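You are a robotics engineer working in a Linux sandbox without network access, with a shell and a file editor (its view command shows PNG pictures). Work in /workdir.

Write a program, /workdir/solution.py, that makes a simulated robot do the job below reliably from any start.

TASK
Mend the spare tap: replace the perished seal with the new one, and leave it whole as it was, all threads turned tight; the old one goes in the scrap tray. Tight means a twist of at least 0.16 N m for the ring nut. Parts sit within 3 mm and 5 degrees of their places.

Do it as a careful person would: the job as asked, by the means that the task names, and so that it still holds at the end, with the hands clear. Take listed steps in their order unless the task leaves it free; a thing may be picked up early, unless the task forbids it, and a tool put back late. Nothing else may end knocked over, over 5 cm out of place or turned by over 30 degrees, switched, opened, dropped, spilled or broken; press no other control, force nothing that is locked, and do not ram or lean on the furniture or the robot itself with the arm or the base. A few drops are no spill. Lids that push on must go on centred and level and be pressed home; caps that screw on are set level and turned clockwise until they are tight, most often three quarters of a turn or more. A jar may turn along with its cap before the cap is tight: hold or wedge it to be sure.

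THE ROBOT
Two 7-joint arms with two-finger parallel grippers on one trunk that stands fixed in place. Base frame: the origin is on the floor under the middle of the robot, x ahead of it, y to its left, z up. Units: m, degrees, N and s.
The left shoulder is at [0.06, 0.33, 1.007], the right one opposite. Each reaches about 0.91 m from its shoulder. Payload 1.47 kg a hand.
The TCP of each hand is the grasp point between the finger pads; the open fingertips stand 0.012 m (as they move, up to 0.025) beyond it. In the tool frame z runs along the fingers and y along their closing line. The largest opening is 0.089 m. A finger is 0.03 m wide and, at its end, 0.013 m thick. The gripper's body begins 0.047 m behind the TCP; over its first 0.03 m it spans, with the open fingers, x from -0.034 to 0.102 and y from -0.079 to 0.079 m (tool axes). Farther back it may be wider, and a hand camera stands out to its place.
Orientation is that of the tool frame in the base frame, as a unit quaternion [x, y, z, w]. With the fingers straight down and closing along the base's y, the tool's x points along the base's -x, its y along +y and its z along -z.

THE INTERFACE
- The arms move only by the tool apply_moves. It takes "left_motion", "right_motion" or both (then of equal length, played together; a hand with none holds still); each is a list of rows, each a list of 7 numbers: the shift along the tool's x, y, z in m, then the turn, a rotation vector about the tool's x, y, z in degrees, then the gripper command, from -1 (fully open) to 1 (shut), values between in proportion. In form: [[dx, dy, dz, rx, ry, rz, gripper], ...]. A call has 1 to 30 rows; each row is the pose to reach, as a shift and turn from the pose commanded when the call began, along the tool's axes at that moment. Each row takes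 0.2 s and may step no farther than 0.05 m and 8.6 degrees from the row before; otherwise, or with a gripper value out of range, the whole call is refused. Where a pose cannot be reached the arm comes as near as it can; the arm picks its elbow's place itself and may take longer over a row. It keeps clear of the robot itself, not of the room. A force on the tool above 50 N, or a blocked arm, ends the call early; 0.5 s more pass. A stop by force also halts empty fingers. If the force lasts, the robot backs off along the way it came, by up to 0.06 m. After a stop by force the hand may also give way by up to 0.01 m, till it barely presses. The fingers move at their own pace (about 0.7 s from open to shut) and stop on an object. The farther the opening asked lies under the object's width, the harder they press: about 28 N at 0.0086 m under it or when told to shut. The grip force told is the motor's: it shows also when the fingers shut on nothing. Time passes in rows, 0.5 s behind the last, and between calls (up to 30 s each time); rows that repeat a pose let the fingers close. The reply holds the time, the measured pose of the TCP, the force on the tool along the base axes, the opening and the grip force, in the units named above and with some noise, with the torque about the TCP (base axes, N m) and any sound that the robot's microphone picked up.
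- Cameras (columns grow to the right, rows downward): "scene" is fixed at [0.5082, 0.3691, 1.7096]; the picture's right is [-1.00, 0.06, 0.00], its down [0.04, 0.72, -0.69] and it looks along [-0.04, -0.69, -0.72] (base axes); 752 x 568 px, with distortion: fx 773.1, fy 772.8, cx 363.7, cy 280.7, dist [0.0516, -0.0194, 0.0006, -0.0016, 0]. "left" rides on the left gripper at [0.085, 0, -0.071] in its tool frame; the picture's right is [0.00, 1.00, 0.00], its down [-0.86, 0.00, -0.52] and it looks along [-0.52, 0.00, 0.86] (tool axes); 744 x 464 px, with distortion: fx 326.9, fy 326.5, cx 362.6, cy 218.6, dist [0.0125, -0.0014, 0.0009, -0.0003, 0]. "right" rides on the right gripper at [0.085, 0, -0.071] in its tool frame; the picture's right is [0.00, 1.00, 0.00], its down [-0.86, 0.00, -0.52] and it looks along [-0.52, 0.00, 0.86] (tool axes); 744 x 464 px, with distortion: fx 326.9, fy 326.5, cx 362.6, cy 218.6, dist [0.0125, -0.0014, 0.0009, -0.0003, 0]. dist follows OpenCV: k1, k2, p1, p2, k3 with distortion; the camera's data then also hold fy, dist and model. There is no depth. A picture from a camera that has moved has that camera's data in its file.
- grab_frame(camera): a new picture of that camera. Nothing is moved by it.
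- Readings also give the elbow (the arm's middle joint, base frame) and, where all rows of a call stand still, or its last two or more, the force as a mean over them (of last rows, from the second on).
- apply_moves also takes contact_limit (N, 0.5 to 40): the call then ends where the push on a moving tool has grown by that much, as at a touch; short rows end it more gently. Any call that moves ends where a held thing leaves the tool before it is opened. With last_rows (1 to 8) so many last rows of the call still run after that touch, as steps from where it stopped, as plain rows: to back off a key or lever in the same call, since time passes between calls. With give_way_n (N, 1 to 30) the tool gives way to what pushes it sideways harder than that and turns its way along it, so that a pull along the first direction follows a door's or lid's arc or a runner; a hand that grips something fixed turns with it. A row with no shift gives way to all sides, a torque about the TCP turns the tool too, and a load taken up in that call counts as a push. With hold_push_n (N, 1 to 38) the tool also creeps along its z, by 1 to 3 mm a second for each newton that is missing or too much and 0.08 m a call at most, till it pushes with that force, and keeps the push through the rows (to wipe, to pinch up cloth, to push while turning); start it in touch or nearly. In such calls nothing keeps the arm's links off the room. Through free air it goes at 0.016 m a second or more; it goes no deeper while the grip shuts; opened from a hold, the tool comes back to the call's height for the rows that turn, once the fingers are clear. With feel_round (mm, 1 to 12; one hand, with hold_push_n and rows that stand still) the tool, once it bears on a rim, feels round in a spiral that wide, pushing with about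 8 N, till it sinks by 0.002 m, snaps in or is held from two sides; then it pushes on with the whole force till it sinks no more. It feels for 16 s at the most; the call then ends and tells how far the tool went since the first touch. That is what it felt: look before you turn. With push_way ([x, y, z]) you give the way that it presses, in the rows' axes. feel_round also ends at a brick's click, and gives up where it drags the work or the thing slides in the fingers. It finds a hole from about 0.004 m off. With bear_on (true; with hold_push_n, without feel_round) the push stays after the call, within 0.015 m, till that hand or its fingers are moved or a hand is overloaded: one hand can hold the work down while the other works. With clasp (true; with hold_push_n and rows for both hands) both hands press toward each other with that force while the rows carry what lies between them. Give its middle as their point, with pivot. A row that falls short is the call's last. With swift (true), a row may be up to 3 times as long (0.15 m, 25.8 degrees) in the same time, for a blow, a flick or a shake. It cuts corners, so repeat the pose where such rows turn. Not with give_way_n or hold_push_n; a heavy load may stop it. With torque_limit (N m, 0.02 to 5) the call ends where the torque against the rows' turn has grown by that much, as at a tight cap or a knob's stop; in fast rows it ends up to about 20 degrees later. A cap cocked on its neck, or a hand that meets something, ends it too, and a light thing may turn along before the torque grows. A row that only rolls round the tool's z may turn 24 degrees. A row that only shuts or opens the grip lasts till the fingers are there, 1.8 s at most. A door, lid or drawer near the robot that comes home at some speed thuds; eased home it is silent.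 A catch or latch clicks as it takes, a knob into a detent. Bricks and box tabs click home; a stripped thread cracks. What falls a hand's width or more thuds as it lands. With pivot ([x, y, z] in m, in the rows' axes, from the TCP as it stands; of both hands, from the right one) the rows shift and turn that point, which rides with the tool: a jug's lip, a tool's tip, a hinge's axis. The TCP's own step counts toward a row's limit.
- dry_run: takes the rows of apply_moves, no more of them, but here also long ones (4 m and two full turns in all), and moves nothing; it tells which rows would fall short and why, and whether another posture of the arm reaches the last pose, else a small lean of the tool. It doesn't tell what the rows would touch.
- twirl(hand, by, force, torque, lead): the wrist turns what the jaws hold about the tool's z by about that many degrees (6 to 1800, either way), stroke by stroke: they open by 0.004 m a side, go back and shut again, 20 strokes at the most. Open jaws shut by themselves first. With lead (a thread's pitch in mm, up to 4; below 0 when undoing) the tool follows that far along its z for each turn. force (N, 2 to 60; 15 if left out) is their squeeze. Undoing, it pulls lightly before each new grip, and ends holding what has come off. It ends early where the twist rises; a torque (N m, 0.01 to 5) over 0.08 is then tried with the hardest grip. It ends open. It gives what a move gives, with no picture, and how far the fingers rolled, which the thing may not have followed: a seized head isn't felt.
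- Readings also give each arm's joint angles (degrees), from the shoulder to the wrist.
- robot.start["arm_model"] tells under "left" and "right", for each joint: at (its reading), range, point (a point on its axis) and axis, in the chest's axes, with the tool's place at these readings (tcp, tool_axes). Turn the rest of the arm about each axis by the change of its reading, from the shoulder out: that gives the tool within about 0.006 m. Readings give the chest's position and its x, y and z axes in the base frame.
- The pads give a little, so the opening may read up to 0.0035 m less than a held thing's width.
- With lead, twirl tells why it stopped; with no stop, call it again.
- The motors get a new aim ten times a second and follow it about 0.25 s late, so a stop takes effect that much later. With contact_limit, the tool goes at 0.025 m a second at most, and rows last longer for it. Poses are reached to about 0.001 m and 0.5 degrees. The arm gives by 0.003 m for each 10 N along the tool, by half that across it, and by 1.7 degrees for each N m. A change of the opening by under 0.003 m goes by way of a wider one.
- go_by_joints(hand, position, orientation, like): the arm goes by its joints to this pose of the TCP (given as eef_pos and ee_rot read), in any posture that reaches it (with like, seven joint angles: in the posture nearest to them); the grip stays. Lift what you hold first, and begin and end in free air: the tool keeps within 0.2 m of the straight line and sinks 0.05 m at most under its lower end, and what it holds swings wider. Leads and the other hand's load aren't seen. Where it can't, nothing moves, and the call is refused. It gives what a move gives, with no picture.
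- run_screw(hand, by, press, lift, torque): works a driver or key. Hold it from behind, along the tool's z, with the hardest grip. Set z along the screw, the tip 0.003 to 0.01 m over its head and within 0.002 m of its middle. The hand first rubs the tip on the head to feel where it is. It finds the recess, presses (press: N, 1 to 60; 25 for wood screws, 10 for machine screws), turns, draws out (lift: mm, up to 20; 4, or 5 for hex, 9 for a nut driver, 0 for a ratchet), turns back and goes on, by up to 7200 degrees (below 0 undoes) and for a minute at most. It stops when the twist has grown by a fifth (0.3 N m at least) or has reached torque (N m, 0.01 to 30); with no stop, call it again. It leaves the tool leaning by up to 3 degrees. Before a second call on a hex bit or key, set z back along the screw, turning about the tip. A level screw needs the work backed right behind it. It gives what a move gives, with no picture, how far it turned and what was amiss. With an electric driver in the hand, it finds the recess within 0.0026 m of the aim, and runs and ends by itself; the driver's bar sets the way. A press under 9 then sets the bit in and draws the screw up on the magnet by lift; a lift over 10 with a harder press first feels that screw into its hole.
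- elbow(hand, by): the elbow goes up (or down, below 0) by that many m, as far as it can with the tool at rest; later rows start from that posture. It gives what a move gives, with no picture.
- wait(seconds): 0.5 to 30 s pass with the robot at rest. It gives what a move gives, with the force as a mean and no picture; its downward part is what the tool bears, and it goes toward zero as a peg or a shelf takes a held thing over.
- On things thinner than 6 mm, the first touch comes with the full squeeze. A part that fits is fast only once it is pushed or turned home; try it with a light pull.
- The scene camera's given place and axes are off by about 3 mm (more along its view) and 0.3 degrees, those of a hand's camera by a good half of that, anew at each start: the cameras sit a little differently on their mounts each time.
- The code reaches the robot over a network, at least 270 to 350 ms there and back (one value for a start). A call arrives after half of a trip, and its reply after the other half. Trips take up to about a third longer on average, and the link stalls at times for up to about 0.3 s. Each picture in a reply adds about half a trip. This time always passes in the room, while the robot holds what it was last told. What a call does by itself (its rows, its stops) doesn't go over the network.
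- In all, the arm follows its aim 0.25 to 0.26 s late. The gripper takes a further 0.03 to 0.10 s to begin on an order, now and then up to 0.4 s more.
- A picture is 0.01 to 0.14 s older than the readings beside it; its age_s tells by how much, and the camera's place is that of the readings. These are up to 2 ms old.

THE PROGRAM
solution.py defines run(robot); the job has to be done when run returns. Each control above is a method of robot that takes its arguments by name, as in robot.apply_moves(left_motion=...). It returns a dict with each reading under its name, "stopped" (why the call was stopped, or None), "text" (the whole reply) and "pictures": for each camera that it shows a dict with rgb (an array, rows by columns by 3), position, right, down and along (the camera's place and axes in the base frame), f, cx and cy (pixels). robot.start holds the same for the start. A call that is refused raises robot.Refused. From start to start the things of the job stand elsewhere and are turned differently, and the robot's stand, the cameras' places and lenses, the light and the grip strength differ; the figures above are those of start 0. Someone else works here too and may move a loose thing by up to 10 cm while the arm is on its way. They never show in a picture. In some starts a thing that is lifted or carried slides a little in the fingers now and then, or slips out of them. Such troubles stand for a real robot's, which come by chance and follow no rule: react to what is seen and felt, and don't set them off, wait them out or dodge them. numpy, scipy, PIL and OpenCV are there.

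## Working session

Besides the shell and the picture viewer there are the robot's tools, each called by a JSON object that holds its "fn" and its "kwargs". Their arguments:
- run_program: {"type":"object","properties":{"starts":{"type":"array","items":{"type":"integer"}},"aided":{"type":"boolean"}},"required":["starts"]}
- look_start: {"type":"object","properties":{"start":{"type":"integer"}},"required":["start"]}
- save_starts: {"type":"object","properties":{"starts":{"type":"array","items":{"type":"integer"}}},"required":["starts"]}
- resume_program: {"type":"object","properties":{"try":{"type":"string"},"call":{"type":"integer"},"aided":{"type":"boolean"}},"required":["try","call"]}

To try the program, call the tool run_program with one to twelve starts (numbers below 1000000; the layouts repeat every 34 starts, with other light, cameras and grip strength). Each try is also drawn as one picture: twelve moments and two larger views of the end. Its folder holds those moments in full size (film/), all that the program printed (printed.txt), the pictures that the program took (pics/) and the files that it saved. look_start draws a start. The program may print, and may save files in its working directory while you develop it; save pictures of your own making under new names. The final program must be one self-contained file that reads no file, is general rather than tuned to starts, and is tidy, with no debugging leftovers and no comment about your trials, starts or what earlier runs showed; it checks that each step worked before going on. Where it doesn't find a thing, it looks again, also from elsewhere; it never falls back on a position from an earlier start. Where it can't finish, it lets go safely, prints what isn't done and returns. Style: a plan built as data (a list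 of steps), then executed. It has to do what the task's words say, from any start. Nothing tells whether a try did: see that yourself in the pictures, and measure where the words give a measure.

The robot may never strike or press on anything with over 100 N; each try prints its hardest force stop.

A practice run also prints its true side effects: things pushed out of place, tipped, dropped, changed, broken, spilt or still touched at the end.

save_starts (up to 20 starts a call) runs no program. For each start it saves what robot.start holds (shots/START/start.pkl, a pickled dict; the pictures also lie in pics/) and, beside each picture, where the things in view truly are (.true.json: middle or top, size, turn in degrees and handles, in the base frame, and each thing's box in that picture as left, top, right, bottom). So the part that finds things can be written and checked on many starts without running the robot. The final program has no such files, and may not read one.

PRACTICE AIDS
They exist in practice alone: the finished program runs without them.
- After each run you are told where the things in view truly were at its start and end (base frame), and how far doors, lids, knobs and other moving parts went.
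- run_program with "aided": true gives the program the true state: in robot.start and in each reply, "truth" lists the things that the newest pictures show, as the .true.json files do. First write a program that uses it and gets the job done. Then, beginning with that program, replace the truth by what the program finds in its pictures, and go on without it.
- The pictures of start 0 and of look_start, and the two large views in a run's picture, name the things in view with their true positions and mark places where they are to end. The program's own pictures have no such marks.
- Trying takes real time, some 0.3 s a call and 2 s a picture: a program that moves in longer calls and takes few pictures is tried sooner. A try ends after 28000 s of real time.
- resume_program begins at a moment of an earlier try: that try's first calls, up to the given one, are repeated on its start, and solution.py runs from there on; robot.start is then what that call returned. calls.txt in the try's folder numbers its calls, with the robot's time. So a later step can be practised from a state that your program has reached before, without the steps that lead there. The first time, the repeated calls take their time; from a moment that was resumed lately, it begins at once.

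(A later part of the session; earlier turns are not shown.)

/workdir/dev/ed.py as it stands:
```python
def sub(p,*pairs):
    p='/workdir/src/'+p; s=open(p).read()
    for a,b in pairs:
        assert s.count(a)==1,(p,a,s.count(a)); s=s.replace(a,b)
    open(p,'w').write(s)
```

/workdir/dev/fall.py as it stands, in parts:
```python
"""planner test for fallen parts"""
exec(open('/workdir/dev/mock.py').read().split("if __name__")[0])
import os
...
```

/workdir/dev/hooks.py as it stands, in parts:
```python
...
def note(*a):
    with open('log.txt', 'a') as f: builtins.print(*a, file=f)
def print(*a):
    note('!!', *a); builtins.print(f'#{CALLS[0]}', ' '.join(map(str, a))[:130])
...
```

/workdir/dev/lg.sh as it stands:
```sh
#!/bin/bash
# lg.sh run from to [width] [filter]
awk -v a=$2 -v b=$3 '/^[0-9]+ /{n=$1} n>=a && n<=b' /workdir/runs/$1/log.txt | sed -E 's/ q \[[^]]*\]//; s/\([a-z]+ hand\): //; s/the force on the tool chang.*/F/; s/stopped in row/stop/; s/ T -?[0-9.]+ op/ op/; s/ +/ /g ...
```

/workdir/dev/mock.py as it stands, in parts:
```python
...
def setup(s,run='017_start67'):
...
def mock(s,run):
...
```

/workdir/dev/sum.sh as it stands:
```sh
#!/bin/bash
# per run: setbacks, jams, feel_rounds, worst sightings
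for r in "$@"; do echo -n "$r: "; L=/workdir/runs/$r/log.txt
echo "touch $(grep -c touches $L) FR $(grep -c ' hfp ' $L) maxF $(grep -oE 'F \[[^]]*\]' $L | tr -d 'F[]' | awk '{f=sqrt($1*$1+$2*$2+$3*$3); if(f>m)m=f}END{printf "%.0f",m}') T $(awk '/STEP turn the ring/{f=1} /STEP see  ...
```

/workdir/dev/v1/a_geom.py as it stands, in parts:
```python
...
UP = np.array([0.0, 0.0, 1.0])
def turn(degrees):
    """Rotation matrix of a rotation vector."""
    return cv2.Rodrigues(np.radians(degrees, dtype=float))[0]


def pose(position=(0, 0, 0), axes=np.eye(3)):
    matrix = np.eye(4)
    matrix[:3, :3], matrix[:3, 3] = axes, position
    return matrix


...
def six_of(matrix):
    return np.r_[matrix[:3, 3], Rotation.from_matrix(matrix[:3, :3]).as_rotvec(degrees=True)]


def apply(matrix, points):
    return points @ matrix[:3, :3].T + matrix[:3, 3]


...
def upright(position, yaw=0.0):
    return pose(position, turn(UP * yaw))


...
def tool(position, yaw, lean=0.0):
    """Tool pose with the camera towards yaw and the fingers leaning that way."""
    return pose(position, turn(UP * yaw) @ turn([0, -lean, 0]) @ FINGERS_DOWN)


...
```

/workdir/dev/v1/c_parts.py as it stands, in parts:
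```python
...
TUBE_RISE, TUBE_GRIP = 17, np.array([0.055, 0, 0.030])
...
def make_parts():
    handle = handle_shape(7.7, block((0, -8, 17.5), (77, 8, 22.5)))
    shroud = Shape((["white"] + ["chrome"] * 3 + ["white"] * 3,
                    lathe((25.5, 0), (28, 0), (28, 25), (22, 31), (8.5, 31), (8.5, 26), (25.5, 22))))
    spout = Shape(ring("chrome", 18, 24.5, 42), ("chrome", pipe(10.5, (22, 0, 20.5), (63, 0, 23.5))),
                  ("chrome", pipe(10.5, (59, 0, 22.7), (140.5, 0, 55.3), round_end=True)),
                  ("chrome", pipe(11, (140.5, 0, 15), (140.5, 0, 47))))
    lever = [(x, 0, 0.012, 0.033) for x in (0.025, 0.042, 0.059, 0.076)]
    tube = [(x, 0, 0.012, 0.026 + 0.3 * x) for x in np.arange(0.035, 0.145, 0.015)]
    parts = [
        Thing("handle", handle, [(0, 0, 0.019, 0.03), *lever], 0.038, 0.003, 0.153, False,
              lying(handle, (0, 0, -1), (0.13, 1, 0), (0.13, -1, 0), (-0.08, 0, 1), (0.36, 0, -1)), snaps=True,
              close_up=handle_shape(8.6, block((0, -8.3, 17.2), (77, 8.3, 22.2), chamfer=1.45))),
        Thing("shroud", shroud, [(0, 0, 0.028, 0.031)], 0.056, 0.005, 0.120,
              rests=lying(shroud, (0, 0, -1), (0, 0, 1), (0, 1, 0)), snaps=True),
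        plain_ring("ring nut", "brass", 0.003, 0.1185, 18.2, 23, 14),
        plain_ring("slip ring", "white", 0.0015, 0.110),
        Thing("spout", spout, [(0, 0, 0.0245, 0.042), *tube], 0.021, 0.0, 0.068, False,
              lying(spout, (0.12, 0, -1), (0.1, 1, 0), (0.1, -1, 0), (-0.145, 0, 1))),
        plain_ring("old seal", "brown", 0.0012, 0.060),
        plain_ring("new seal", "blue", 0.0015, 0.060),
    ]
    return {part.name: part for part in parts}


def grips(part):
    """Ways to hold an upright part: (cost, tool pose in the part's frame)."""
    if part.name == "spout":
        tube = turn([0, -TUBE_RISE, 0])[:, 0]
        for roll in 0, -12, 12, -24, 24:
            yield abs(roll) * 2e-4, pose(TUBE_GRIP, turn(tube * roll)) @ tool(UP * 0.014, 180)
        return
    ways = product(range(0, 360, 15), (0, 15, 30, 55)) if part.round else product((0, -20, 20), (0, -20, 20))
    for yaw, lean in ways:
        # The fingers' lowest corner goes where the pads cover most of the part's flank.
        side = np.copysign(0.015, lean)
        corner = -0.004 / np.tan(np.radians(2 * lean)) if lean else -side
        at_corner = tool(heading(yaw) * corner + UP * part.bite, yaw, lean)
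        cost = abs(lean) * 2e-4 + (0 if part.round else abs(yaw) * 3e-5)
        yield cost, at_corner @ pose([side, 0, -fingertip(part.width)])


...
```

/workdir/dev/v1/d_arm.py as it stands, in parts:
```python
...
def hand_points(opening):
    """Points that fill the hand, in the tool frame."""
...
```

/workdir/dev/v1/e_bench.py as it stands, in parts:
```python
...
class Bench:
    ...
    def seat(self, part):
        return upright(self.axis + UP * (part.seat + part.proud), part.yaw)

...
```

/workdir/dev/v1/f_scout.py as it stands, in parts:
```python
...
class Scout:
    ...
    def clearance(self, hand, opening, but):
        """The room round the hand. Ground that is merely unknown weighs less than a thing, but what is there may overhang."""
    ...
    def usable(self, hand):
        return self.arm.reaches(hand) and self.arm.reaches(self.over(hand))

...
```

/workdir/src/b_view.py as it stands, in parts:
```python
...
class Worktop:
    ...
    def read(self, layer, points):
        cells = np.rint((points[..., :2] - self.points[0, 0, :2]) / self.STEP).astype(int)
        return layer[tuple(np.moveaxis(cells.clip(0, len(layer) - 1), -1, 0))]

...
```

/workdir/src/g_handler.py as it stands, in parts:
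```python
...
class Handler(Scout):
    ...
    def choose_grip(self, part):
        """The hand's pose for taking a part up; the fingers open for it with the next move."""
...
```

```bash
cd /workdir; ls /tmp/*.sh /tmp/final_v1.py /tmp/mon.txt 2>&1; cat dev/vz.py | head -60; cat dev/mock.py | head -70; grep -n "TUBE_" src/*.py; grep -h "hold spout" runs/0[34]*/log.txt | awk -F'[][]' '{split($2,a," "); if (a[3]>2.5||a[3]<-2.5) print}' | head -20
```

```text
ls: cannot access '/tmp/mon.txt': No such file or directory
/tmp/final_v1.py
/tmp/mon.sh
import sys; sys.path.insert(0,'/workdir/dev')
from data import *
import glob as _g
exec(''.join(open(f).read() for f in sorted(_g.glob('/workdir/src/*.py'))))
np.set_printoptions(precision=4,suppress=True,linewidth=200)
def view_of(s, mount=None):
    v=View(pic(s['file'])); v.raw=pic(s['file'])['rgb']
    if s.get('hand') is not None: v.given=s['hand']@s['nominal']
    v.pose=v.given@(s['mount'] if mount is None else mount)
    if s['nominal'] is not None: v.hand=v.given@np.linalg.inv(s['nominal'])
    return v
class Lazy(View):
    def __init__(s,shot,mount,nominal):
        c=json.load(open(shot['file'][:-4]+'.json')); s.file=shot['file']; s.mount=mount
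        s.given=pose(c['position'],np.transpose([c['right'],c['down'],c['along']])); s.pose=s.given@mount
        s.focal=np.array([c['f'],c['fy']]); s.middle=np.array([c['cx'],c['cy']]); s.dist=c['dist']; s.hand=s.given@np.linalg.inv(nominal)
        s.shade=np.broadcast_to(0,(464,744))
    @property
    def raw(s): return pic(s.file)['rgb']
    @property
    def rgb(s): return View(pic(s.file)).rgb
    def drop(s): s.__dict__.pop('edges',None); s.__dict__.pop('tints',None)
def plane(v,o,a,b,ar,br,res,g=0.01):
    A=np.arange(*ar,res); B=np.arange(br[1],br[0],-res)
    P=np.array(o)+A[None,:,None]*np.array(a)+B[:,None,None]*np.array(b)
    im=cv2.remap(v.raw,v.project(P).astype(np.float32),None,cv2.INTER_CUBIC)
    for t in np.arange(np.ceil(ar[0]/g)*g,ar[1]-res,g):
        x=int(round((t-ar[0])/res)); im[::5,x]=(0,255,0); cv2.putText(im,f'{t*1000:.0f}',(x+1,10),0,.35,(255,0,255))
    for t in np.arange(np.ceil(br[0]/g)*g+g,br[1],g):
        y=int(round((br[1]-t)/res)); im[y,::5]=(0,255,0); cv2.putText(im,f'{t*1000:.0f}',(0,y-1),0,.35,(255,0,255))
    return im
def zoom(v,p,half=.06,size=400,marks=()):
    c=v.project(np.array(p,float)); k=size/2/(v.focal[0]*half/((p-v.pose[:3,3])@v.pose[:3,2]))
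    M=np.array([[k,0,size/2-k*c[0]],[0,k,size/2-k*c[1]]]); im=cv2.warpAffine(v.raw,M,(size,size),flags=cv2.INTER_CUBIC)
    for pts,col in marks:
        for q in v.project(pts)*k+M[:,2]:
            cv2.circle(im,(int(q[0]*16),int(q[1]*16)),20,col,-1,cv2.LINE_AA,4)
    return im
def sheet(ims,cols,out='/tmp/a.png'):
    h=max(i.shape[0] for i in ims); w=max(i.shape[1] for i in ims); W=np.zeros((h*((len(ims)+cols-1)//cols),w*cols,3),np.uint8)
    for k,i in enumerate(ims): W[k//cols*h:k//cols*h+i.shape[0],k%cols*w:k%cols*w+i.shape[1]]=i
    Image.fromarray(W).save(out)
"""planner test: the real Job with a fake arm and no perception, on a real worktop map moved to each layout"""
import sys,json,pickle,time,glob
exec(open('/workdir/dev/off.py').read()); VERBOSE[0]=False
def note_sighting(*a): pass
class R:
    Refused=KeyError
    def __init__(s,st): s.start=st
def layout(s):
    th={}
    for c in ['scene','left','right']:
        for t in json.load(open(f'/workdir/shots/{s}/pics/000_{c}.true.json'))['things']: th[t['name']]=t
    return th
def real_map(run):
    import os; f=f'/workdir/dev/maps/map_{run}.npy'
    if not os.path.exists(f): np.save(f,bench_at(shots(run),8,True).worktop.margin>0)
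    return np.load(f)
class Fake(Arm):
    def send(s,rows,**o):
        j=s.job; a=s.aim; s.calls+=1
        for r in rows:
            h=a@nudge(np.array(r))
            if 'contact_limit' in o and j.held and h[2,3]<a[2,3]:
                P=h@j.hold; near=np.hypot(*(P[:2,3]-j.bench.axis[:2]))<.02
                floor=.9+j.held.seat+THREAD_LENGTH*(j.held.name=='ring nut') if near else .9+P[2,3]-apply(P,j.held.shape.faces)[...,2].min()
                if P[2,3]<floor-.0005: s.aim=raised(h,floor-P[2,3]); s.snapped=True; return True
            s.aim=h; s.rows+=1; s.q=s.follow(s.q,h); L=s.linkage(s.q); e=s.hand_sign*(s.shoulder-L[2][3])[1]
            if s.q[5]<s.q6[0]: s.q6=(round(s.q[5]),s.step[1],round(np.linalg.norm(swing_and_yaw(h)[0])))
            if e>s.eo[0]: s.eo=(round(float(e),3),s.step)
            if (s.q<s.model['range'][:,0]).any() or (s.q>s.model['range'][:,1]).any(): s.lim.add((str(s.step),int(np.argmax(np.maximum(s.model['range'][:,0]-s.q,s.q-s.model['range'][:,1])))+1))
            if j.bench.worktop is None: continue
            wall=((L[2][3:]-j.bench.axis)@s.right).max()
            if wall>s.wall[0]: s.wall=(round(float(wall),3),s.step[1],'j%d'%(4+((L[2][3:]-j.bench.axis)@s.right).argmax()),'l%d'%np.linalg.norm(swing_and_yaw(h)[0]),'held' if j.held else '')
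            if not s.reaches(h): s.far+=1; print("   far",s.step,h[:3,3],round(s.stretch(h),3),s.bend(h).round(),round(s.twist(h)),s.q.round())
            c=np.maximum(*j.bench.gaps(apply(h,hand_points(j.width if j.held else round(j.width+.014,3))),j.held or s.target)).min()
            if c<s.worst[0]: s.worst=(round(float(c),3),s.step)
        return False
    def set_opening(s,o): s.op=o
    def reading(s,n): return s.q if n=='joint angles' else Arm.reading(s,n)
    def change_posture(s,t,like): s.q=np.array(like); s.aim=t; s.tucks+=1
    def look(s):
        v=type('V',(),{})(); v.hand=s.aim; v.pose=s.aim@s.camera; v.opening=s.opening; return v
    opening=property(lambda s:s.job.width if s.op==0 else s.op)
    measured=property(lambda s:s.aim if hasattr(s,'aim') else Arm.measured.fget(s))
def setup(s,run='017_start67'):
    st=pickle.load(open(f'/workdir/shots/{s}/start.pkl','rb')); th=layout(s); j=Job(R(st)); b=j.bench
    T=np.r_[th['perished seal']['centre'][:2],.9]; rot=45 if T[1]>0 else 0
    j.arm=a=Fake(R(st),'left' if rot else 'right'); a.job=j; a.rows=a.far=a.calls=0; a.worst=(1,''); a.wall=(0,''); a.op=.089; a.right=heading(rot-90)
    a.tucks=0; a.q6=(180,); a.eo=(0,''); a.lim=set(); a.step='survey'; a.target=None; azimuth=a.azimuth(T)
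    src=open('/workdir/src/h_job.py').read(); import textwrap
    exec(textwrap.dedent(src[src.index('        arm.unfold('):src.index('        arm.mount, level')]),dict(globals(),arm=a,stand=T,azimuth=azimuth,views=[],self=j))
    b.tap.pose=upright(T,90+rot); b.tray.pose=upright(np.r_[th['scrap']['top'][:2],.9],th['scrap']['yaw'])
    b.parts['spout'].yaw=90+rot; b.parts['handle'].yaw=180+rot
    for p in b.parts.values(): p.pose=b.seat(p)
    b.parts['new seal'].pose=upright(np.r_[th['new seal']['centre'][:2],.9])
    w=b.worktop=Worktop.__new__(Worktop); w.points=grid(T,.5,.002); w.bare=real_map('017_start58' if rot else run); w.complete(b.columns(),a.shoulder)
    b.sight_post=lambda *x:None; b.in_fingers=lambda *x:False; b.confirm=lambda *x:True; b.sight_heading=lambda *x:True
    j.unscrew=lambda p:setattr(p,"proud",THREAD_LENGTH); j.screw_on=lambda p:setattr(p,"proud",0) or True
    return j,a,b,th
def mock(s,run):
    j,a,b,th=setup(s,run); log=[]; best=j.best
    def logged(options,but,*x):
        o=best(options,but,*x)
        if o.hands and but and but.name=='old seal' and not a.calls==j.__dict__.get('lc'): j.lc=a.calls; sw=swing_and_yaw(o.hands[0])[0]; np.linalg.norm(sw)>1 and log.append('l%d@%d'%(np.linalg.norm(sw),wrap(bearing(o.hands[0][:3,2])-a.azimuth(o.hands[0][:3,3]))))
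        if o.room<.006: log.append((a.step[0][:4],but and but.name,round(o.room*1000) if o.hands else None))
        return o
    j.best=logged; t0=time.time(); snap=None
    j.keep_berth()
    for words,step,*n in PLAN[1:]:
        a.step=(step.__name__,n); a.target=b.parts[n[0]] if n else None
        try: step(j,*(b.parts[x] for x in n))
src/c_parts.py:40:TUBE_RISE, TUBE_GRIP = 17, np.array([0.055, 0, 0.030])
src/c_parts.py:120:        tube = turn([0, -TUBE_RISE, 0])[:, 0]
src/c_parts.py:122:            yield abs(roll) * 2e-4, pose(TUBE_GRIP, turn(tube * roll)) @ tool(UP * 0.014, 180)
   hold spout [-2.4  0.6  4.4] [-1.1 -5.1  1. ] False
   hold spout [-2.   0.5  4.6] [-0.7 -4.6 -0.2] False
```

```bash
cd /workdir; python3 - <<'E'
exec(open('/workdir/dev/ed.py').read())
sub('c_parts.py',
("TUBE_RISE, TUBE_GRIP = 17, np.array([0.055, 0, 0.030])","TUBE_RISE, TUBE_GRIP = 10, np.array([0.055, 0, 0.024])"),
("""        for roll in 0, -12, 12, -24, 24:
            yield abs(roll) * 2e-4, pose(TUBE_GRIP, turn(tube * roll)) @ tool(UP * 0.014, 180)
""","""        for roll in 0, -12, 12, -24, 24:      # as deep as the worktop allows, so that the tube has far to slide
            yield abs(roll) * 3e-4, pose(TUBE_GRIP, turn(tube * roll)) @ tool(UP * (0.011 + 0.00035 * abs(roll)), 180)
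"""))
E
sed -n 70,100p dev/mock.py
cat > /tmp/t.py <<'E'
import sys; sys.argv=['x']
src=open('/workdir/dev/mock.py').read()
exec(src[:src.index('def mock(')])
for s in (0,9,24):
    j,a,b,th=setup(s); sp=b.parts['spout']
    for n in ('handle','shroud','ring nut','slip ring'): b.parts[n].pose=None
    for name,P in ('seat',b.seat(sp)),('rest',upright(b.axis+[.1,.1,0],180)@sp.rests[0]):
        sp.pose=P; out=[]
        for cost,g in grips(sp):
            h=P@g; out.append((round(cost*1e3,1),round(j.clearance(h,.039,sp)*1e3,1),round((apply(h,hand_points(.021))[:,2].min()-.9)*1e3,1),j.usable(h)))
        print(s,name,out); h=j.choose_grip(sp); print('   chosen',six_of(np.linalg.inv(P)@h@np.linalg.inv(next(grips(sp))[1])).round(3))
E
export OMP_NUM_THREADS=1 OPENBLAS_NUM_THREADS=1; python3 /tmp/t.py
```

```text
        try: step(j,*(b.parts[x] for x in n))
        except Setback as e: print('  FAIL',a.step,repr(e)); break
        if words=='take the spout off': snap=draw_map(b)
    print(s,'rows',a.rows,'far',a.far,'tucks',a.tucks,'elbow',a.eo[0],'q6',a.q6,'wall',a.wall,a.lim or '','worst',a.worst if a.worst[0]<.003 else '','t %.1f'%(time.time()-t0),log,flush=True)
    return cv2.resize((draw_map(b) if snap is None else snap)[100:380,100:500],None,fx=.7,fy=.7,interpolation=cv2.INTER_AREA)
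if __name__=='__main__':
    ss=[int(x) for x in sys.argv[1:]] or range(34)
    sheet([mock(s,['017_start100','017_start67'][s%2]) for s in ss],6,f'/tmp/m{ss[0]}.png')
0 seat [(0.0, np.float64(7.0), np.float64(78.0), np.True_), (3.6, np.float64(9.8), np.float64(77.6), np.True_), (3.6, np.float64(9.8), np.float64(77.6), np.True_), (7.2, np.float64(13.6), np.float64(77.3), np.True_), (7.2, np.float64(13.6), np.float64(77.3), np.True_)]
   chosen [-0. -0. -0.  0.  0.  0.]
0 rest [(0.0, np.float64(8.4), np.float64(4.8), np.True_), (3.6, np.float64(11.8), np.float64(4.3), np.True_), (3.6, np.float64(-1.4), np.float64(4.3), np.True_), (7.2, np.float64(0.4), np.float64(4.3), np.True_), (7.2, np.float64(-4.3), np.float64(4.3), np.True_)]
   chosen [ 0. -0.  0.  0. -0.  0.]
9 seat [(0.0, np.float64(7.0), np.float64(78.0), np.True_), (3.6, np.float64(9.8), np.float64(77.6), np.True_), (3.6, np.float64(9.8), np.float64(77.6), np.True_), (7.2, np.float64(13.6), np.float64(77.3), np.True_), (7.2, np.float64(13.6), np.float64(77.3), False)]
   chosen [-0. -0. -0.  0.  0.  0.]
9 rest [(0.0, np.float64(8.4), np.float64(4.8), np.True_), (3.6, np.float64(11.8), np.float64(4.3), np.True_), (3.6, np.float64(-1.4), np.float64(4.3), np.True_), (7.2, np.float64(1.3), np.float64(4.3), np.True_), (7.2, np.float64(-4.3), np.float64(4.3), np.True_)]
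   chosen [-0. -0.  0.  0. -0.  0.]
24 seat [(0.0, np.float64(7.0), np.float64(78.0), np.True_), (3.6, np.float64(9.8), np.float64(77.6), np.True_), (3.6, np.float64(9.8), np.float64(77.6), np.True_), (7.2, np.float64(13.6), np.float64(77.3), np.True_), (7.2, np.float64(13.6), np.float64(77.3), np.True_)]
   chosen [-0.  0. -0.  0.  0. -0.]
24 rest [(0.0, np.float64(8.3), np.float64(4.8), np.True_), (3.6, np.float64(8.9), np.float64(4.3), np.True_), (3.6, np.float64(8.3), np.float64(4.3), np.True_), (7.2, np.float64(8.0), np.float64(4.3), np.True_), (7.2, 5.5, np.float64(4.3), np.True_)]
   chosen [ 0.  0.  0.  0. -0.  0.]
```

```bash
cd /workdir; sed -i 's/yield abs(roll) \* 3e-4, pose(TUBE_GRIP/yield abs(roll) * 5e-4, pose(TUBE_GRIP/' src/c_parts.py; export OMP_NUM_THREADS=1 OPENBLAS_NUM_THREADS=1; (python3 dev/mock.py 3 24 > /tmp/m1.txt 2>&1 & python3 dev/mock.py 9 14 > /tmp/m2.txt 2>&1; wait); cut -c1-260 /tmp/m1.txt /tmp/m2.txt; cat >> dev/hooks.py <<'E'
    import resource; note('peak MB', resource.getrusage(resource.RUSAGE_SELF).ru_maxrss // 1024)
E
./build.sh dev/hooks.py
```

```text
The ring nut is tight at 1.00 N m.
3 rows 1435 far 0 tucks 4 elbow 0.017 q6 (24, ['old seal'], 25) wall (0.256, ['shroud'], 'j7', 'l0', 'held')  worst (0.001, ('put_on', ['handle'])) t 41.7 ['l55@-103', 'l25@-10']
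The ring nut is tight at 1.00 N m.
24 rows 1473 far 0 tucks 4 elbow 0.025 q6 (47, ['old seal'], 35) wall (0.196, ['old seal'], 'j7', 'l35', 'held')  worst (0.001, ('put_on', ['handle'])) t 45.1 [('take', 'slip ring', 6), 'l55@124', 'l35@56', ('put_', 'slip ring', 6)]
The ring nut is tight at 1.00 N m.
9 rows 1485 far 0 tucks 6 elbow 0.031 q6 (26, ['old seal'], 25) wall (0.299, ['ring nut'], 'j7', 'l0', 'held')  worst (0.001, ('put_on', ['handle'])) t 43.3 ['l54@-50', 'l25@16']
The ring nut is tight at 1.00 N m.
14 rows 1484 far 0 tucks 3 elbow 0.025 q6 (46, ['old seal'], 55) wall (0.208, ['old seal'], 'j7', 'l10', '')  worst (0.001, ('put_on', ['handle'])) t 46.2 ['l54@-46', 'l45@-107']
1852 solution.py
```

{"fn": "run_program", "kwargs": {"starts": [381,212,180,399,403,411], "aided": true}}

```text
start 381: the program ran to its end; ended at 790 s after 313 calls; force stops 0; side effects: none; picture: runs/047_start381/film.png
truly, at the start (base frame, m): new seal middle [0.448, -0.327, 0.904], turned 164.0 degrees; swivel spout middle [0.59, -0.046, 1.0], turned -90.0 degrees; slip ring middle [0.59, -0.109, 1.014], turned -90.0 degrees; tap shroud middle [0.59, -0.11, 1.036], turned -90.0 degrees; tap handle middle [0.556, -0.11, 1.07], turned -90.0 degrees; perished seal middle [0.59, -0.11, 0.964], turned -90.0 degrees; scrap top [0.591, -0.3, 0.904], turned -49.0 degrees
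truly, at the end (base frame, m): new seal middle [0.59, -0.11, 0.964], turned -161.0 degrees; swivel spout middle [0.59, -0.047, 1.0], turned -91.0 degrees; slip ring middle [0.59, -0.11, 1.014], turned -104.0 degrees; tap shroud middle [0.59, -0.11, 1.036], turned -91.0 degrees; tap handle middle [0.556, -0.11, 1.07], turned -89.0 degrees; perished seal middle [0.589, -0.303, 0.908], turned -28.0 degrees; scrap top [0.591, -0.3, 0.904], turned -49.0 degrees; scrap tray middle [0.591, -0.3, 0.911], turned -49.0 degrees
truly, parts that move: kettle switch turns from 0 (shut) to 14 (open) degrees: 0 at the start, 0 to 0 on the way, 0 at the end; kettle lid turns from 0 (shut) to 82 (open) degrees: -0 at the start, -0 to -0 on the way, -0 at the end; kitchen scale tare button slides from 0 (shut) to 2 (open) mm: -0 at the start, -0 to -0 on the way, -0 at the end; left pan cupboard door turns from 0 (shut) to 108 (open) degrees: 0 at the start, 0 to 0 on the way, 0 at the end; middle cupboard drawer slides from 0 (shut) to 473 (open) mm: 0 at the start, 0 to 0 on the way, 0 at the end; right pan cupboard door turns from 0 (shut) to 108 (open) degrees: 0 at the start, 0 to 0 on the way, 0 at the end
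#264 The ring nut is tight at 0.24 N m.
#313 The tap is mended.

start 212: the program ran to its end; ended at 948 s after 347 calls; force stops 0; side effects: none; picture: runs/047_start212/film.png
truly, at the start (base frame, m): new seal middle [0.471, -0.195, 0.904], turned -58.0 degrees; swivel spout middle [0.54, 0.004, 1.0], turned -90.0 degrees; slip ring middle [0.54, -0.059, 1.014], turned -90.0 degrees; tap shroud middle [0.54, -0.06, 1.036], turned -90.0 degrees; tap handle middle [0.506, -0.06, 1.07], turned -90.0 degrees; perished seal middle [0.54, -0.06, 0.964], turned -90.0 degrees; scrap top [0.589, -0.222, 0.904], turned 171.0 degrees
truly, at the end (base frame, m): new seal middle [0.54, -0.059, 0.964], turned -1.0 degrees; swivel spout middle [0.539, 0.004, 1.0], turned -89.0 degrees; slip ring middle [0.54, -0.059, 1.014], turned -110.0 degrees; tap shroud middle [0.54, -0.06, 1.036], turned -27.0 degrees; tap handle middle [0.506, -0.06, 1.07], turned -90.0 degrees; perished seal middle [0.586, -0.22, 0.908], turned -165.0 degrees; scrap top [0.589, -0.222, 0.904], turned 171.0 degrees; scrap tray middle [0.589, -0.222, 0.911], turned 171.0 degrees
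truly, parts that move: kettle switch turns from 0 (shut) to 14 (open) degrees: 0 at the start, 0 to 0 on the way, 0 at the end; kettle lid turns from 0 (shut) to 82 (open) degrees: -0 at the start, -0 to -0 on the way, -0 at the end; kitchen scale tare button slides from 0 (shut) to 2 (open) mm: -0 at the start, -0 to -0 on the way, -0 at the end; left pan cupboard door turns from 0 (shut) to 108 (open) degrees: 0 at the start, 0 to 0 on the way, 0 at the end; middle cupboard drawer slides from 0 (shut) to 473 (open) mm: 0 at the start, 0 to 0 on the way, 0 at the end; right pan cupboard door turns from 0 (shut) to 108 (open) degrees: 0 at the start, 0 to 0 on the way, 0 at the end
#266 The ring nut is tight at 0.24 N m.
#297 Setback (put the shroud back): the shroud catches on the post
#347 The tap is mended.

start 180: the program ran to its end; ended at 858 s after 336 calls; force stops 0; side effects: none; picture: runs/047_start180/film.png
truly, at the start (base frame, m): new seal middle [0.545, 0.072, 0.904], turned -40.0 degrees; swivel spout middle [0.59, 0.004, 1.0], turned -90.0 degrees; slip ring middle [0.59, -0.059, 1.014], turned -90.0 degrees; tap shroud middle [0.59, -0.06, 1.036], turned -90.0 degrees; tap handle middle [0.556, -0.06, 1.07], turned -90.0 degrees; perished seal middle [0.59, -0.06, 0.964], turned -90.0 degrees; scrap top [0.615, -0.27, 0.904], turned -62.0 degrees
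truly, at the end (base frame, m): new seal middle [0.59, -0.06, 0.964], turned -54.0 degrees; swivel spout middle [0.588, 0.003, 1.0], turned -89.0 degrees; slip ring middle [0.59, -0.06, 1.014], turned -106.0 degrees; tap shroud middle [0.59, -0.06, 1.036], turned -75.0 degrees; tap handle middle [0.556, -0.06, 1.07], turned -90.0 degrees; perished seal middle [0.61, -0.273, 0.908], turned -48.0 degrees; scrap top [0.615, -0.27, 0.904], turned -62.0 degrees; scrap tray middle [0.615, -0.27, 0.911], turned -62.0 degrees
truly, parts that move: kettle switch turns from 0 (shut) to 14 (open) degrees: 0 at the start, 0 to 0 on the way, 0 at the end; kettle lid turns from 0 (shut) to 82 (open) degrees: -0 at the start, -0 to -0 on the way, -0 at the end; kitchen scale tare button slides from 0 (shut) to 2 (open) mm: -0 at the start, -0 to -0 on the way, -0 at the end; right pan cupboard door turns from 0 (shut) to 108 (open) degrees: 0 at the start, 0 to 0 on the way, 0 at the end; left pan cupboard door turns from 0 (shut) to 108 (open) degrees: 0 at the start, 0 to 0 on the way, 0 at the end; middle cupboard drawer slides from 0 (shut) to 473 (open) mm: 0 at the start, 0 to 0 on the way, 0 at the end
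#180 Setback (put the spout back): the spout catches on the post
#274 The ring nut is tight at 0.26 N m.
#336 The tap is mended.

start 399: the program ran to its end; ended at 853 s after 319 calls; force stops 0; side effects: none; picture: runs/047_start399/film.png
truly, at the start (base frame, m): new seal middle [0.461, -0.264, 0.904], turned 66.0 degrees; swivel spout middle [0.44, -0.096, 1.0], turned -90.0 degrees; slip ring middle [0.44, -0.159, 1.014], turned -90.0 degrees; tap shroud middle [0.44, -0.16, 1.036], turned -90.0 degrees; tap handle middle [0.406, -0.16, 1.07], turned -90.0 degrees; perished seal middle [0.44, -0.16, 0.964], turned -90.0 degrees; scrap top [0.594, -0.197, 0.904], turned -126.0 degrees
truly, at the end (base frame, m): new seal middle [0.44, -0.159, 0.964], turned 177.0 degrees; swivel spout middle [0.438, -0.097, 1.0], turned -88.0 degrees; slip ring middle [0.439, -0.16, 1.014], turned 27.0 degrees; tap shroud middle [0.44, -0.16, 1.036], turned -168.0 degrees; tap handle middle [0.406, -0.16, 1.07], turned -89.0 degrees; perished seal middle [0.591, -0.195, 0.908], turned -58.0 degrees; scrap top [0.594, -0.197, 0.904], turned -126.0 degrees; scrap tray middle [0.594, -0.197, 0.911], turned -126.0 degrees; kettle switch middle [0.693, -0.238, 0.938], turned to 0.0 degrees (shut 0.0, open 14.0)
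truly, parts that move: kettle lid turns from 0 (shut) to 82 (open) degrees: -0 at the start, -0 to -0 on the way, -0 at the end; kettle switch turns from 0 (shut) to 14 (open) degrees: 0 at the start, 0 to 0 on the way, 0 at the end; kitchen scale tare button slides from 0 (shut) to 2 (open) mm: -0 at the start, -0 to -0 on the way, -0 at the end
#270 The ring nut is tight at 0.24 N m.
#319 The tap is mended.

start 403: the program ran to its end; ended at 953 s after 343 calls; force stops 0; side effects: none; picture: runs/047_start403/film.png
truly, at the start (base frame, m): new seal middle [0.44, -0.126, 0.904], turned 137.0 degrees; swivel spout middle [0.59, -0.046, 1.0], turned -90.0 degrees; slip ring middle [0.59, -0.109, 1.014], turned -90.0 degrees; tap shroud middle [0.59, -0.11, 1.036], turned -90.0 degrees; tap handle middle [0.556, -0.11, 1.07], turned -90.0 degrees; perished seal middle [0.59, -0.11, 0.964], turned -90.0 degrees; scrap top [0.609, -0.284, 0.904], turned -99.0 degrees; scrap tray middle [0.609, -0.284, 0.911], turned -99.0 degrees
truly, at the end (base frame, m): new seal middle [0.59, -0.11, 0.964], turned 157.0 degrees; swivel spout middle [0.588, -0.047, 1.0], turned -89.0 degrees; slip ring middle [0.59, -0.11, 1.014], turned -90.0 degrees; tap shroud middle [0.59, -0.11, 1.036], turned 76.0 degrees; tap handle middle [0.556, -0.11, 1.07], turned -89.0 degrees; perished seal middle [0.607, -0.283, 0.908], turned -73.0 degrees; scrap top [0.61, -0.284, 0.904], turned -99.0 degrees; scrap tray middle [0.61, -0.284, 0.911], turned -99.0 degrees
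truly, parts that move: kettle switch turns from 0 (shut) to 14 (open) degrees: 0 at the start, 0 to 0 on the way, 0 at the end; kettle lid turns from 0 (shut) to 82 (open) degrees: -0 at the start, -0 to -0 on the way, -0 at the end; kitchen scale tare button slides from 0 (shut) to 2 (open) mm: -0 at the start, -0 to -0 on the way, -0 at the end; right pan cupboard door turns from 0 (shut) to 108 (open) degrees: 0 at the start, 0 to 0 on the way, 0 at the end; left pan cupboard door turns from 0 (shut) to 108 (open) degrees: 0 at the start, 0 to 0 on the way, 0 at the end
#27 Setback (take the handle off): the handle slipped out of the fingers
#285 The ring nut is tight at 0.24 N m.
#343 The tap is mended.

start 411: the program ran to its end; ended at 837 s after 323 calls; force stops 0; side effects: none; picture: runs/047_start411/film.png
truly, at the start (base frame, m): new seal middle [0.62, -0.102, 0.904], turned 44.0 degrees; swivel spout middle [0.49, -0.046, 1.0], turned -90.0 degrees; slip ring middle [0.49, -0.109, 1.014], turned -90.0 degrees; tap shroud middle [0.49, -0.11, 1.036], turned -90.0 degrees; tap handle middle [0.456, -0.11, 1.07], turned -90.0 degrees; perished seal middle [0.49, -0.11, 0.964], turned -90.0 degrees; scrap top [0.516, -0.247, 0.904], turned -93.0 degrees; scrap tray middle [0.516, -0.247, 0.911], turned -93.0 degrees; kettle lid middle [0.841, -0.136, 1.115], turned to -0.0 degrees (shut 0.0, open 82.0); kitchen scale tare button middle [0.744, 0.085, 0.919], slid to -0.0 (shut 0.0, open 0.002)
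truly, at the end (base frame, m): new seal middle [0.49, -0.11, 0.964], turned 26.0 degrees; swivel spout middle [0.491, -0.046, 1.0], turned -90.0 degrees; slip ring middle [0.49, -0.11, 1.014], turned -120.0 degrees; tap shroud middle [0.49, -0.11, 1.036], turned -120.0 degrees; tap handle middle [0.456, -0.11, 1.07], turned -90.0 degrees; perished seal middle [0.512, -0.247, 0.908], turned -76.0 degrees; scrap top [0.516, -0.247, 0.904], turned -93.0 degrees; scrap tray middle [0.516, -0.247, 0.911], turned -93.0 degrees
truly, parts that move: kettle lid turns from 0 (shut) to 82 (open) degrees: -0 at the start, -0 to -0 on the way, -0 at the end; kitchen scale tare button slides from 0 (shut) to 2 (open) mm: -0 at the start, -0 to -0 on the way, -0 at the end; kettle switch turns from 0 (shut) to 14 (open) degrees: 0 at the start, 0 to 0 on the way, 0 at the end; middle cupboard drawer slides from 0 (shut) to 473 (open) mm: 0 at the start, 0 to 0 on the way, 0 at the end
#273 The ring nut is tight at 0.24 N m.
#323 The tap is mended.
```

```bash
cd /workdir; dev/sum.sh 047_start381 047_start212 047_start180 047_start399 047_start403 047_start411; grep -h "peak MB" runs/047*/log.txt | tr '\n' ' '; grep -h "hold spout" runs/047*/log.txt | cut -c1-70| paste - - -; echo; echo ---180; dev/lg.sh 047_start180 168 192 170; echo; echo ---212; dev/lg.sh 047_start212 284 304 170;  echo; echo ---403; dev/lg.sh 047_start403 18 52 170
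```

```text
047_start381: touch 0 FR 2 maxF 6 T 0.25 off -1.4 0.4  pop:2 snap:2 
047_start212: touch 0 FR 5 maxF 7 T 0.26 off 4.4 -0.5 0.4  pop:3 snap:3 
047_start180: touch 0 FR 1 maxF 7 T 0.3 off -2.3 0.4 -0.1  pop:2 snap:2 
047_start399: touch 0 FR 2 maxF 7 T 0.25 off 1.4 0.5  pop:2 snap:2 
047_start403: touch 0 FR 2 maxF 6 T 0.26 off 0.4 0.7  pop:2 snap:2 
047_start411: touch 2 FR 3 maxF 7 T 0.25 off 0.2 0.0  pop:2 snap:2 
peak MB 310 peak MB 304 peak MB 312 peak MB 312 peak MB 311 peak MB 304    hold spout [-0.6  0.8 -0.7] [-0.   0.  -0.5] False	   hold spout [0.1 0.3 0.5] [ 0.  -0.  -0.6] False	   hold spout [-0.   0.3  0.3] [-0.  -0.  -0.3] False
   hold spout [-1.4 -0.1  2.7] [ 2.  -2.6  0.1] False	   hold spout [-1.6  0.3  2.5] [ 1.5 -2.7  0.1] False	   hold spout [-0.6  0.3 -1.1] [-0.  -0.  -0.4] False
   hold spout [ 0.  -0.5 -0.3] [-0.   0.   0.1] False	   hold spout [ 0.1 -0.5 -0.3] [ 0.  0. -0.] False	   hold spout [-0.5  0.8 -0.3] [ 0. -0. -0.] False
   hold spout [-0.2  0.   0.2] [-0. -0. -0.] False	   hold spout [-0.1  0.1  0.2] [-0.  -0.  -0.1] False	   hold spout [-0.8  0.6 -0.6] [ 0.   0.  -0.2] False
   hold spout [-0.6 -0.3  0.1] [-0.  -0.  -0.7] False	   hold spout [-0.6 -0.3  0.5] [0. 0. 0.] False	   hold spout [-1.2  0.5  0.9] [ 0.   0.  -0.4] False
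   hold spout [-0.3  0.7  1.7] [0.  0.  0.1] False	   hold spout [-0.2  0.7  1.7] [ 0.  -0.  -0.1] False	   hold spout [-1.   0.7  1.1] [-0.  -0.  -0.1] False
   hold spout [-0.1 -0.1  0.7] [ 0.  -0.  -1.1] False	   hold spout [-0.  -0.1  0.9] [ 0.   0.  -0.6] False	

---180
168 4 [0.6934 -0.1794 1.0086] y-92 l14 F [0. -0. 0.1] op 0.0389
169 1 [0.6938 -0.1789 0.9816] y-92 l14 F [-0.2 0.1 0.7] op 0.0389
170 14 c [0.6943 -0.1792 0.9355] y-92 l14 F [0. -0.2 -0.2] op 0.0389
171 1 [0.6943 -0.1792 0.9358] y-92 l14 F [0. 0.2 0.2] op 0.0209
172 8 [0.6945 -0.1793 1.0125] y-92 l14 F [-0. 0.2 -2.2] op 0.0209
173 p31 sight spout [0.697 -0.2389 0.9795] t7 y90.0 [0.51 0.78 0.89 0.83] err [-0.9 1.1 0.7] T7
 hold spout [0.1 0.3 0.5] [0. -0. -0.6] False
174 23 [0.5318 -0.004 1.1165] y-91 l12 F [-0.4 -0.1 -2.4] op 0.0209
175 p32 sight spout [0.5357 -0.0592 1.0769] t0 y91.2 [0.5 0.84 0.89 0.83] err [-0.6 0.3 0.9] T1
 hold spout [-0. 0.3 0.3] [-0. -0. -0.3] False
 post [-0.5 0.5] [0.53 0.95 0.48] err [-0.5 0.1]
176 5 [0.5854 -0.0043 1.1149] y-91 l12 F [0.1 0.2 -2.1] op 0.0209
 aim [-0.2 0.4 107.1]
177 30 c [0.5855 -0.0056 1.0554] y-91 l12 F [0.8 0.2 -1.4] op 0.0209
178 28 c [0.5854 -0.0051 1.0413] y-91 l12 F [0.3 0.5 -3.1] op 0.0209 stop 9 F
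179 2 hfp [0.586 -0.0047 1.0093] y-92 l12 F [0.3 0.6 -1.] op 0.0209 the right tool went since the first touch: [0.0004, 0.0004, -0.0304] stop 2 it sank and bears again, o
180 5 c [0.586 -0.0044 1.0094] y-92 l12 F [-0.3 0.6 -1.1] op 0.0209 stop 3 F
 aim [0. 0.3 1.6]
!! Setback (put the spout back): the spout catches on the post
STEP put the spout back 1
181 30 c [0.586 -0.0035 1.0989] y-92 l12 F [0.2 0.4 -2.2] op 0.0209
182 7 c [0.5855 -0.0034 1.1142] y-92 l12 F [-0.1 -0.1 -2.5] op 0.0209
183 p33 sight spout [0.5898 -0.0584 1.074] t2 y90.7 [0.55 0.88 0.87 0.9] err [-1.3 0.6 1.9] T2
 hold spout [-1.4 -0.1 2.7] [2. -2.6 0.1] False
184 3 [0.5858 -0.0038 1.1167] y-92 l12 F [-0. 0.3 -2.2] op 0.0209
185 7 [0.5309 -0.0034 1.115] y-91 l10 F [-0.1 0.3 -2.6] op 0.0209
186 p34 sight spout [0.5336 -0.0589 1.0757] t1 y91.2 [0.51 0.86 0.87 0.86] err [-1.3 0.6 1.7] T1
 hold spout [-1.6 0.3 2.5] [1.5 -2.7 0.1] False
 post [0.3 -0.] [0.5 0.96 0.56] err [-0.1 0.1]
187 5 [0.5865 -0.005 1.1144] y-91 l11 F [0.3 -0.1 -2.1] op 0.0209
 aim [-0.2 -0.6 107.]
188 30 c [0.5868 -0.004 1.0559] y-91 l11 F [-1. 1.9 -2.8] op 0.0209
189 28 c [0.5865 -0.0036 1.0081] y-91 l11 F [-0.9 0.5 -1.] op 0.0209 stop 27 F
 aim [-0.2 0.8 0.7]
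190 1 [0.5866 -0.0036 1.0083] y-91 l11 F [0.1 -0.1 -0.6] op 0.0344
191 7 [0.5862 -0.0033 1.1043] y-91 l11 F [-0.1 0. 0.5] op 0.0344
192 p35 sight spout [0.59 -0.0593 0.9685] t0 y92.5 [0.52 0.87 0.81 0.86] err [-2.7 0.2 1.5] T1
STEP put the slip ring back 0

---212
284 0 hpol [0.543 -0.0123 1.1266] y120 l0 F [-0.1 -0.5 0.1] op 0.0351
285 17 [0.5999 -0.3168 1.0006] y75 l0 F [-0.1 -0. -0.3] op 0.0743
286 p49 sight shroud [0.6003 -0.316 0.9007] t0 y59.8 [0.59 0.89 1. 0.95] err [0.3 -0. 1.2] T0
287 4 [0.5998 -0.3168 1.0006] y75 l0 F [0.4 -0.1 0.] op 0.0743
288 1 [0.6 -0.3154 0.9723] y75 l0 F [-0.3 0.2 0.] op 0.0738
289 14 c [0.6011 -0.3157 0.9272] y75 l0 F [0.1 -0. -0.1] op 0.0742
290 1 [0.6012 -0.3157 0.9272] y75 l0 F [-0. 0.1 0.1] op 0.0555
291 8 [0.6016 -0.315 1.0058] y75 l0 F [0. 0.2 -0.3] op 0.0555
292 p50 sight shroud [0.6016 -0.3149 0.9797] t0 y59.8 [0.61 0.81 1. 0.93] err [-0.4 0. 1.2] T0
 hold shroud [0.6 -0. -0.4] [-0. -0. 0.] False
293 27 [0.4926 -0.0325 1.1006] y60 l0 F [-0.1 0.2 -0.3] op 0.0542
294 p51 sight shroud [0.4927 -0.0325 1.0744] t0 y45.0 [0.57 0.81 1. 0.89] err [-0.3 0.5 0.9] T0
 hold shroud [0.5 0. -0.3] [0. -0. -0.] False
 post [-0. -0.1] [0.49 0.95 0.74] err [0.2 -0.3]
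295 5 [0.5397 -0.0602 1.101] y60 l0 F [0.5 -0.1 -0.5] op 0.0542
 aim [-0.5 0.1 54.9]
296 30 c [0.54 -0.0601 1.0519] y60 l0 F [2.9 2.5 -1.9] op 0.0542 heard: snap stop 28 F
297 2 hfp [0.54 -0.0596 1.0513] y57 l1 F [0.2 0.3 6.6] op 0.0542 the right tool went since the first touch: [0.0001, 0.0003, -0.0005]
 aim [0. 0. 5.2]
!! Setback (put the shroud back): the shroud catches on the post
STEP put the shroud back 1
298 20 c [0.5399 -0.0597 1.051] y57 l1 F [3. 2.6 0.1] op 0.0542 stop 5 F
299 1 [0.5401 -0.0596 1.0509] y57 l1 F [0.1 0.1 0.] op 0.0699
300 5 [0.5382 -0.061 1.098] y57 l1 F [0.1 0.1 0.] op 0.0699
301 p52 sight shroud [0.5397 -0.0604 1.021] t1 y42.0 [0.57 1. 0.87 0.97] err [-0.2 -0.2 0.5] T0
302 21 [0.5401 -0.0608 1.0987] y-108 l1 F [-0.1 -0.9 -0.4] op 0.0741
303 5 [0.5398 -0.0605 1.0985] y-123 l1 F [0. 0.1 0.] op 0.0741
304 p53 sight shroud [0.5395 -0.0609 1.0215] t1 y42.0 [0.62 1. 0.87 1.02] err [-0.4 -0.7 1.] T0

---403
18 4 [0.5898 -0.1101 1.1202] y-180 l0 F [0.1 -0.2 -0.2] op 0.0559
19 12 c [0.5891 -0.1098 1.0819] y-180 l0 F [-0.2 0.7 -0.2] op 0.0559
20 1 [0.5891 -0.1099 1.082] y-180 l0 F [-0.1 -0.3 0.1] op 0.0378
21 10 c [0.5893 -0.1088 1.1052] y-180 l0 F [0.3 0.1 -0.8] op 0.0378 heard: pop
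22 p7 sight handle [0.5872 -0.1088 1.0779] t5 y-179.9 [0.43 0.71 1. 0.72] err [-1.3 0.2 4.3] T0
 hold handle [2.3 0.1 -0.1] [0.2 4.7 0.] False
23 22 [0.6097 -0.3839 1.0078] y22 l4 F [-0.5 -0.7 -1.2] op 0.0378
24 6 [0.6124 -0.4233 1.0069] y0 l5 F [0.6 -0.1 -0.6] op 0.0378
25 3 [0.6124 -0.4243 0.9497] y0 l5 F [0.1 -0.7 5.7] op 0.0
26 9 c [0.6123 -0.4244 0.9497] y0 l4 F [0.5 0.4 1.] op 0.0 stop 2 F
27 10 c [0.612 -0.424 0.9499] y-0 l5 F [0.5 -0.4 1.9] op 0.0 stop 2 F
!! Setback (take the handle off): the handle slipped out of the fingers
STEP take the handle off 1
28 1 [0.6117 -0.4245 0.9522] y0 l5 F [-0.1 0. 0.2] op 0.0517
29 5 [0.6119 -0.4234 1.0075] y0 l5 F [-0.1 -0.1 0.3] op 0.0517
30 p8 sight handle [0.6194 -0.4163 0.9222] t0 y-0.2 [0.28 0.89 0.87 0.64] err [15.4 -0.3 21.7] T0
31 0 hpol [0.6117 -0.4233 1.006] y0 l5 F [0.7 -0.4 -0.5] op 0.0516
32 14 [0.5392 -0.3712 1.0518] y-30 l40 F [-0.4 0. -0.1] op 0.0519
33 p9
34 6 [0.5886 -0.4004 1.0809] y-30 l20 F [-0.1 -0.2 0.1] op 0.0519
35 p10 sight handle [0.6028 -0.4172 0.9014] t0 y1.4 [0.67 0.99 1. 1.06] err [-1.2 -0.3 0.9] T0
36 8 [0.6033 -0.4168 1.0038] y-19 l0 F [-0.2 -0.2 -0.] op 0.0556
37 p11 sight handle [0.6041 -0.4178 0.9015] t0 y1.3 [0.62 0.94 1. 1.] err [0.1 -1. 1.] T0
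38 4 [0.6041 -0.4174 1.0037] y-19 l0 F [-0.1 -0. -0.1] op 0.0556
39 2 [0.6047 -0.4182 0.9738] y-19 l0 F [-0.5 0. 0.3] op 0.0559
40 14 c [0.6045 -0.4184 0.9282] y-19 l0 F [0.2 0.1 0.1] op 0.0554
41 1 [0.6046 -0.4184 0.9286] y-19 l0 F [-0.1 -0. -0.] op 0.0382
42 8 [0.6045 -0.4179 1.0063] y-19 l0 F [0.2 -0.1 -0.1] op 0.0382
43 p12 sight handle [0.6035 -0.418 0.9788] t0 y2.2 [0.36 0.64 1. 0.61] err [0.5 -0.7 1.3] T0
 hold handle [-0.3 0.5 0.4] [-0. 0. -0.9] False
44 21 [0.6657 -0.4253 1.0067] y-158 l0 F [0. 0.1 -0.6] op 0.0382
45 3 [0.6661 -0.4258 0.9475] y-158 l1 F [-1.4 -0.2 0.4] op 0.0382
46 9 c [0.6665 -0.426 0.9285] y-158 l0 F [-0.6 0.3 0.7] op 0.0382 stop 7 F
47 1 [0.6658 -0.4255 0.9286] y-158 l0 F [-0.3 0.2 -0.1] op 0.0521
48 6 [0.6657 -0.4252 1.0043] y-158 l0 F [0.2 -0.2 0.4] op 0.0521
49 p13 sight handle [0.6671 -0.4254 0.9018] t0 y-137.1 [0.64 0.68 1. 0.91] err [-0.9 -0.5 1.2] T0
STEP take the shroud off 0
50 22 [0.5987 -0.1495 1.0983] y7 l0 F [0.1 -0.1 0.2] op 0.0741
51 6 [0.5898 -0.1095 1.0983] y30 l0 F [0.1 0.6 0.1] op 0.0741
52 p14 post [1.6 -0.1] [0.5 0.84 0.56] err [0.9 0.3]
```

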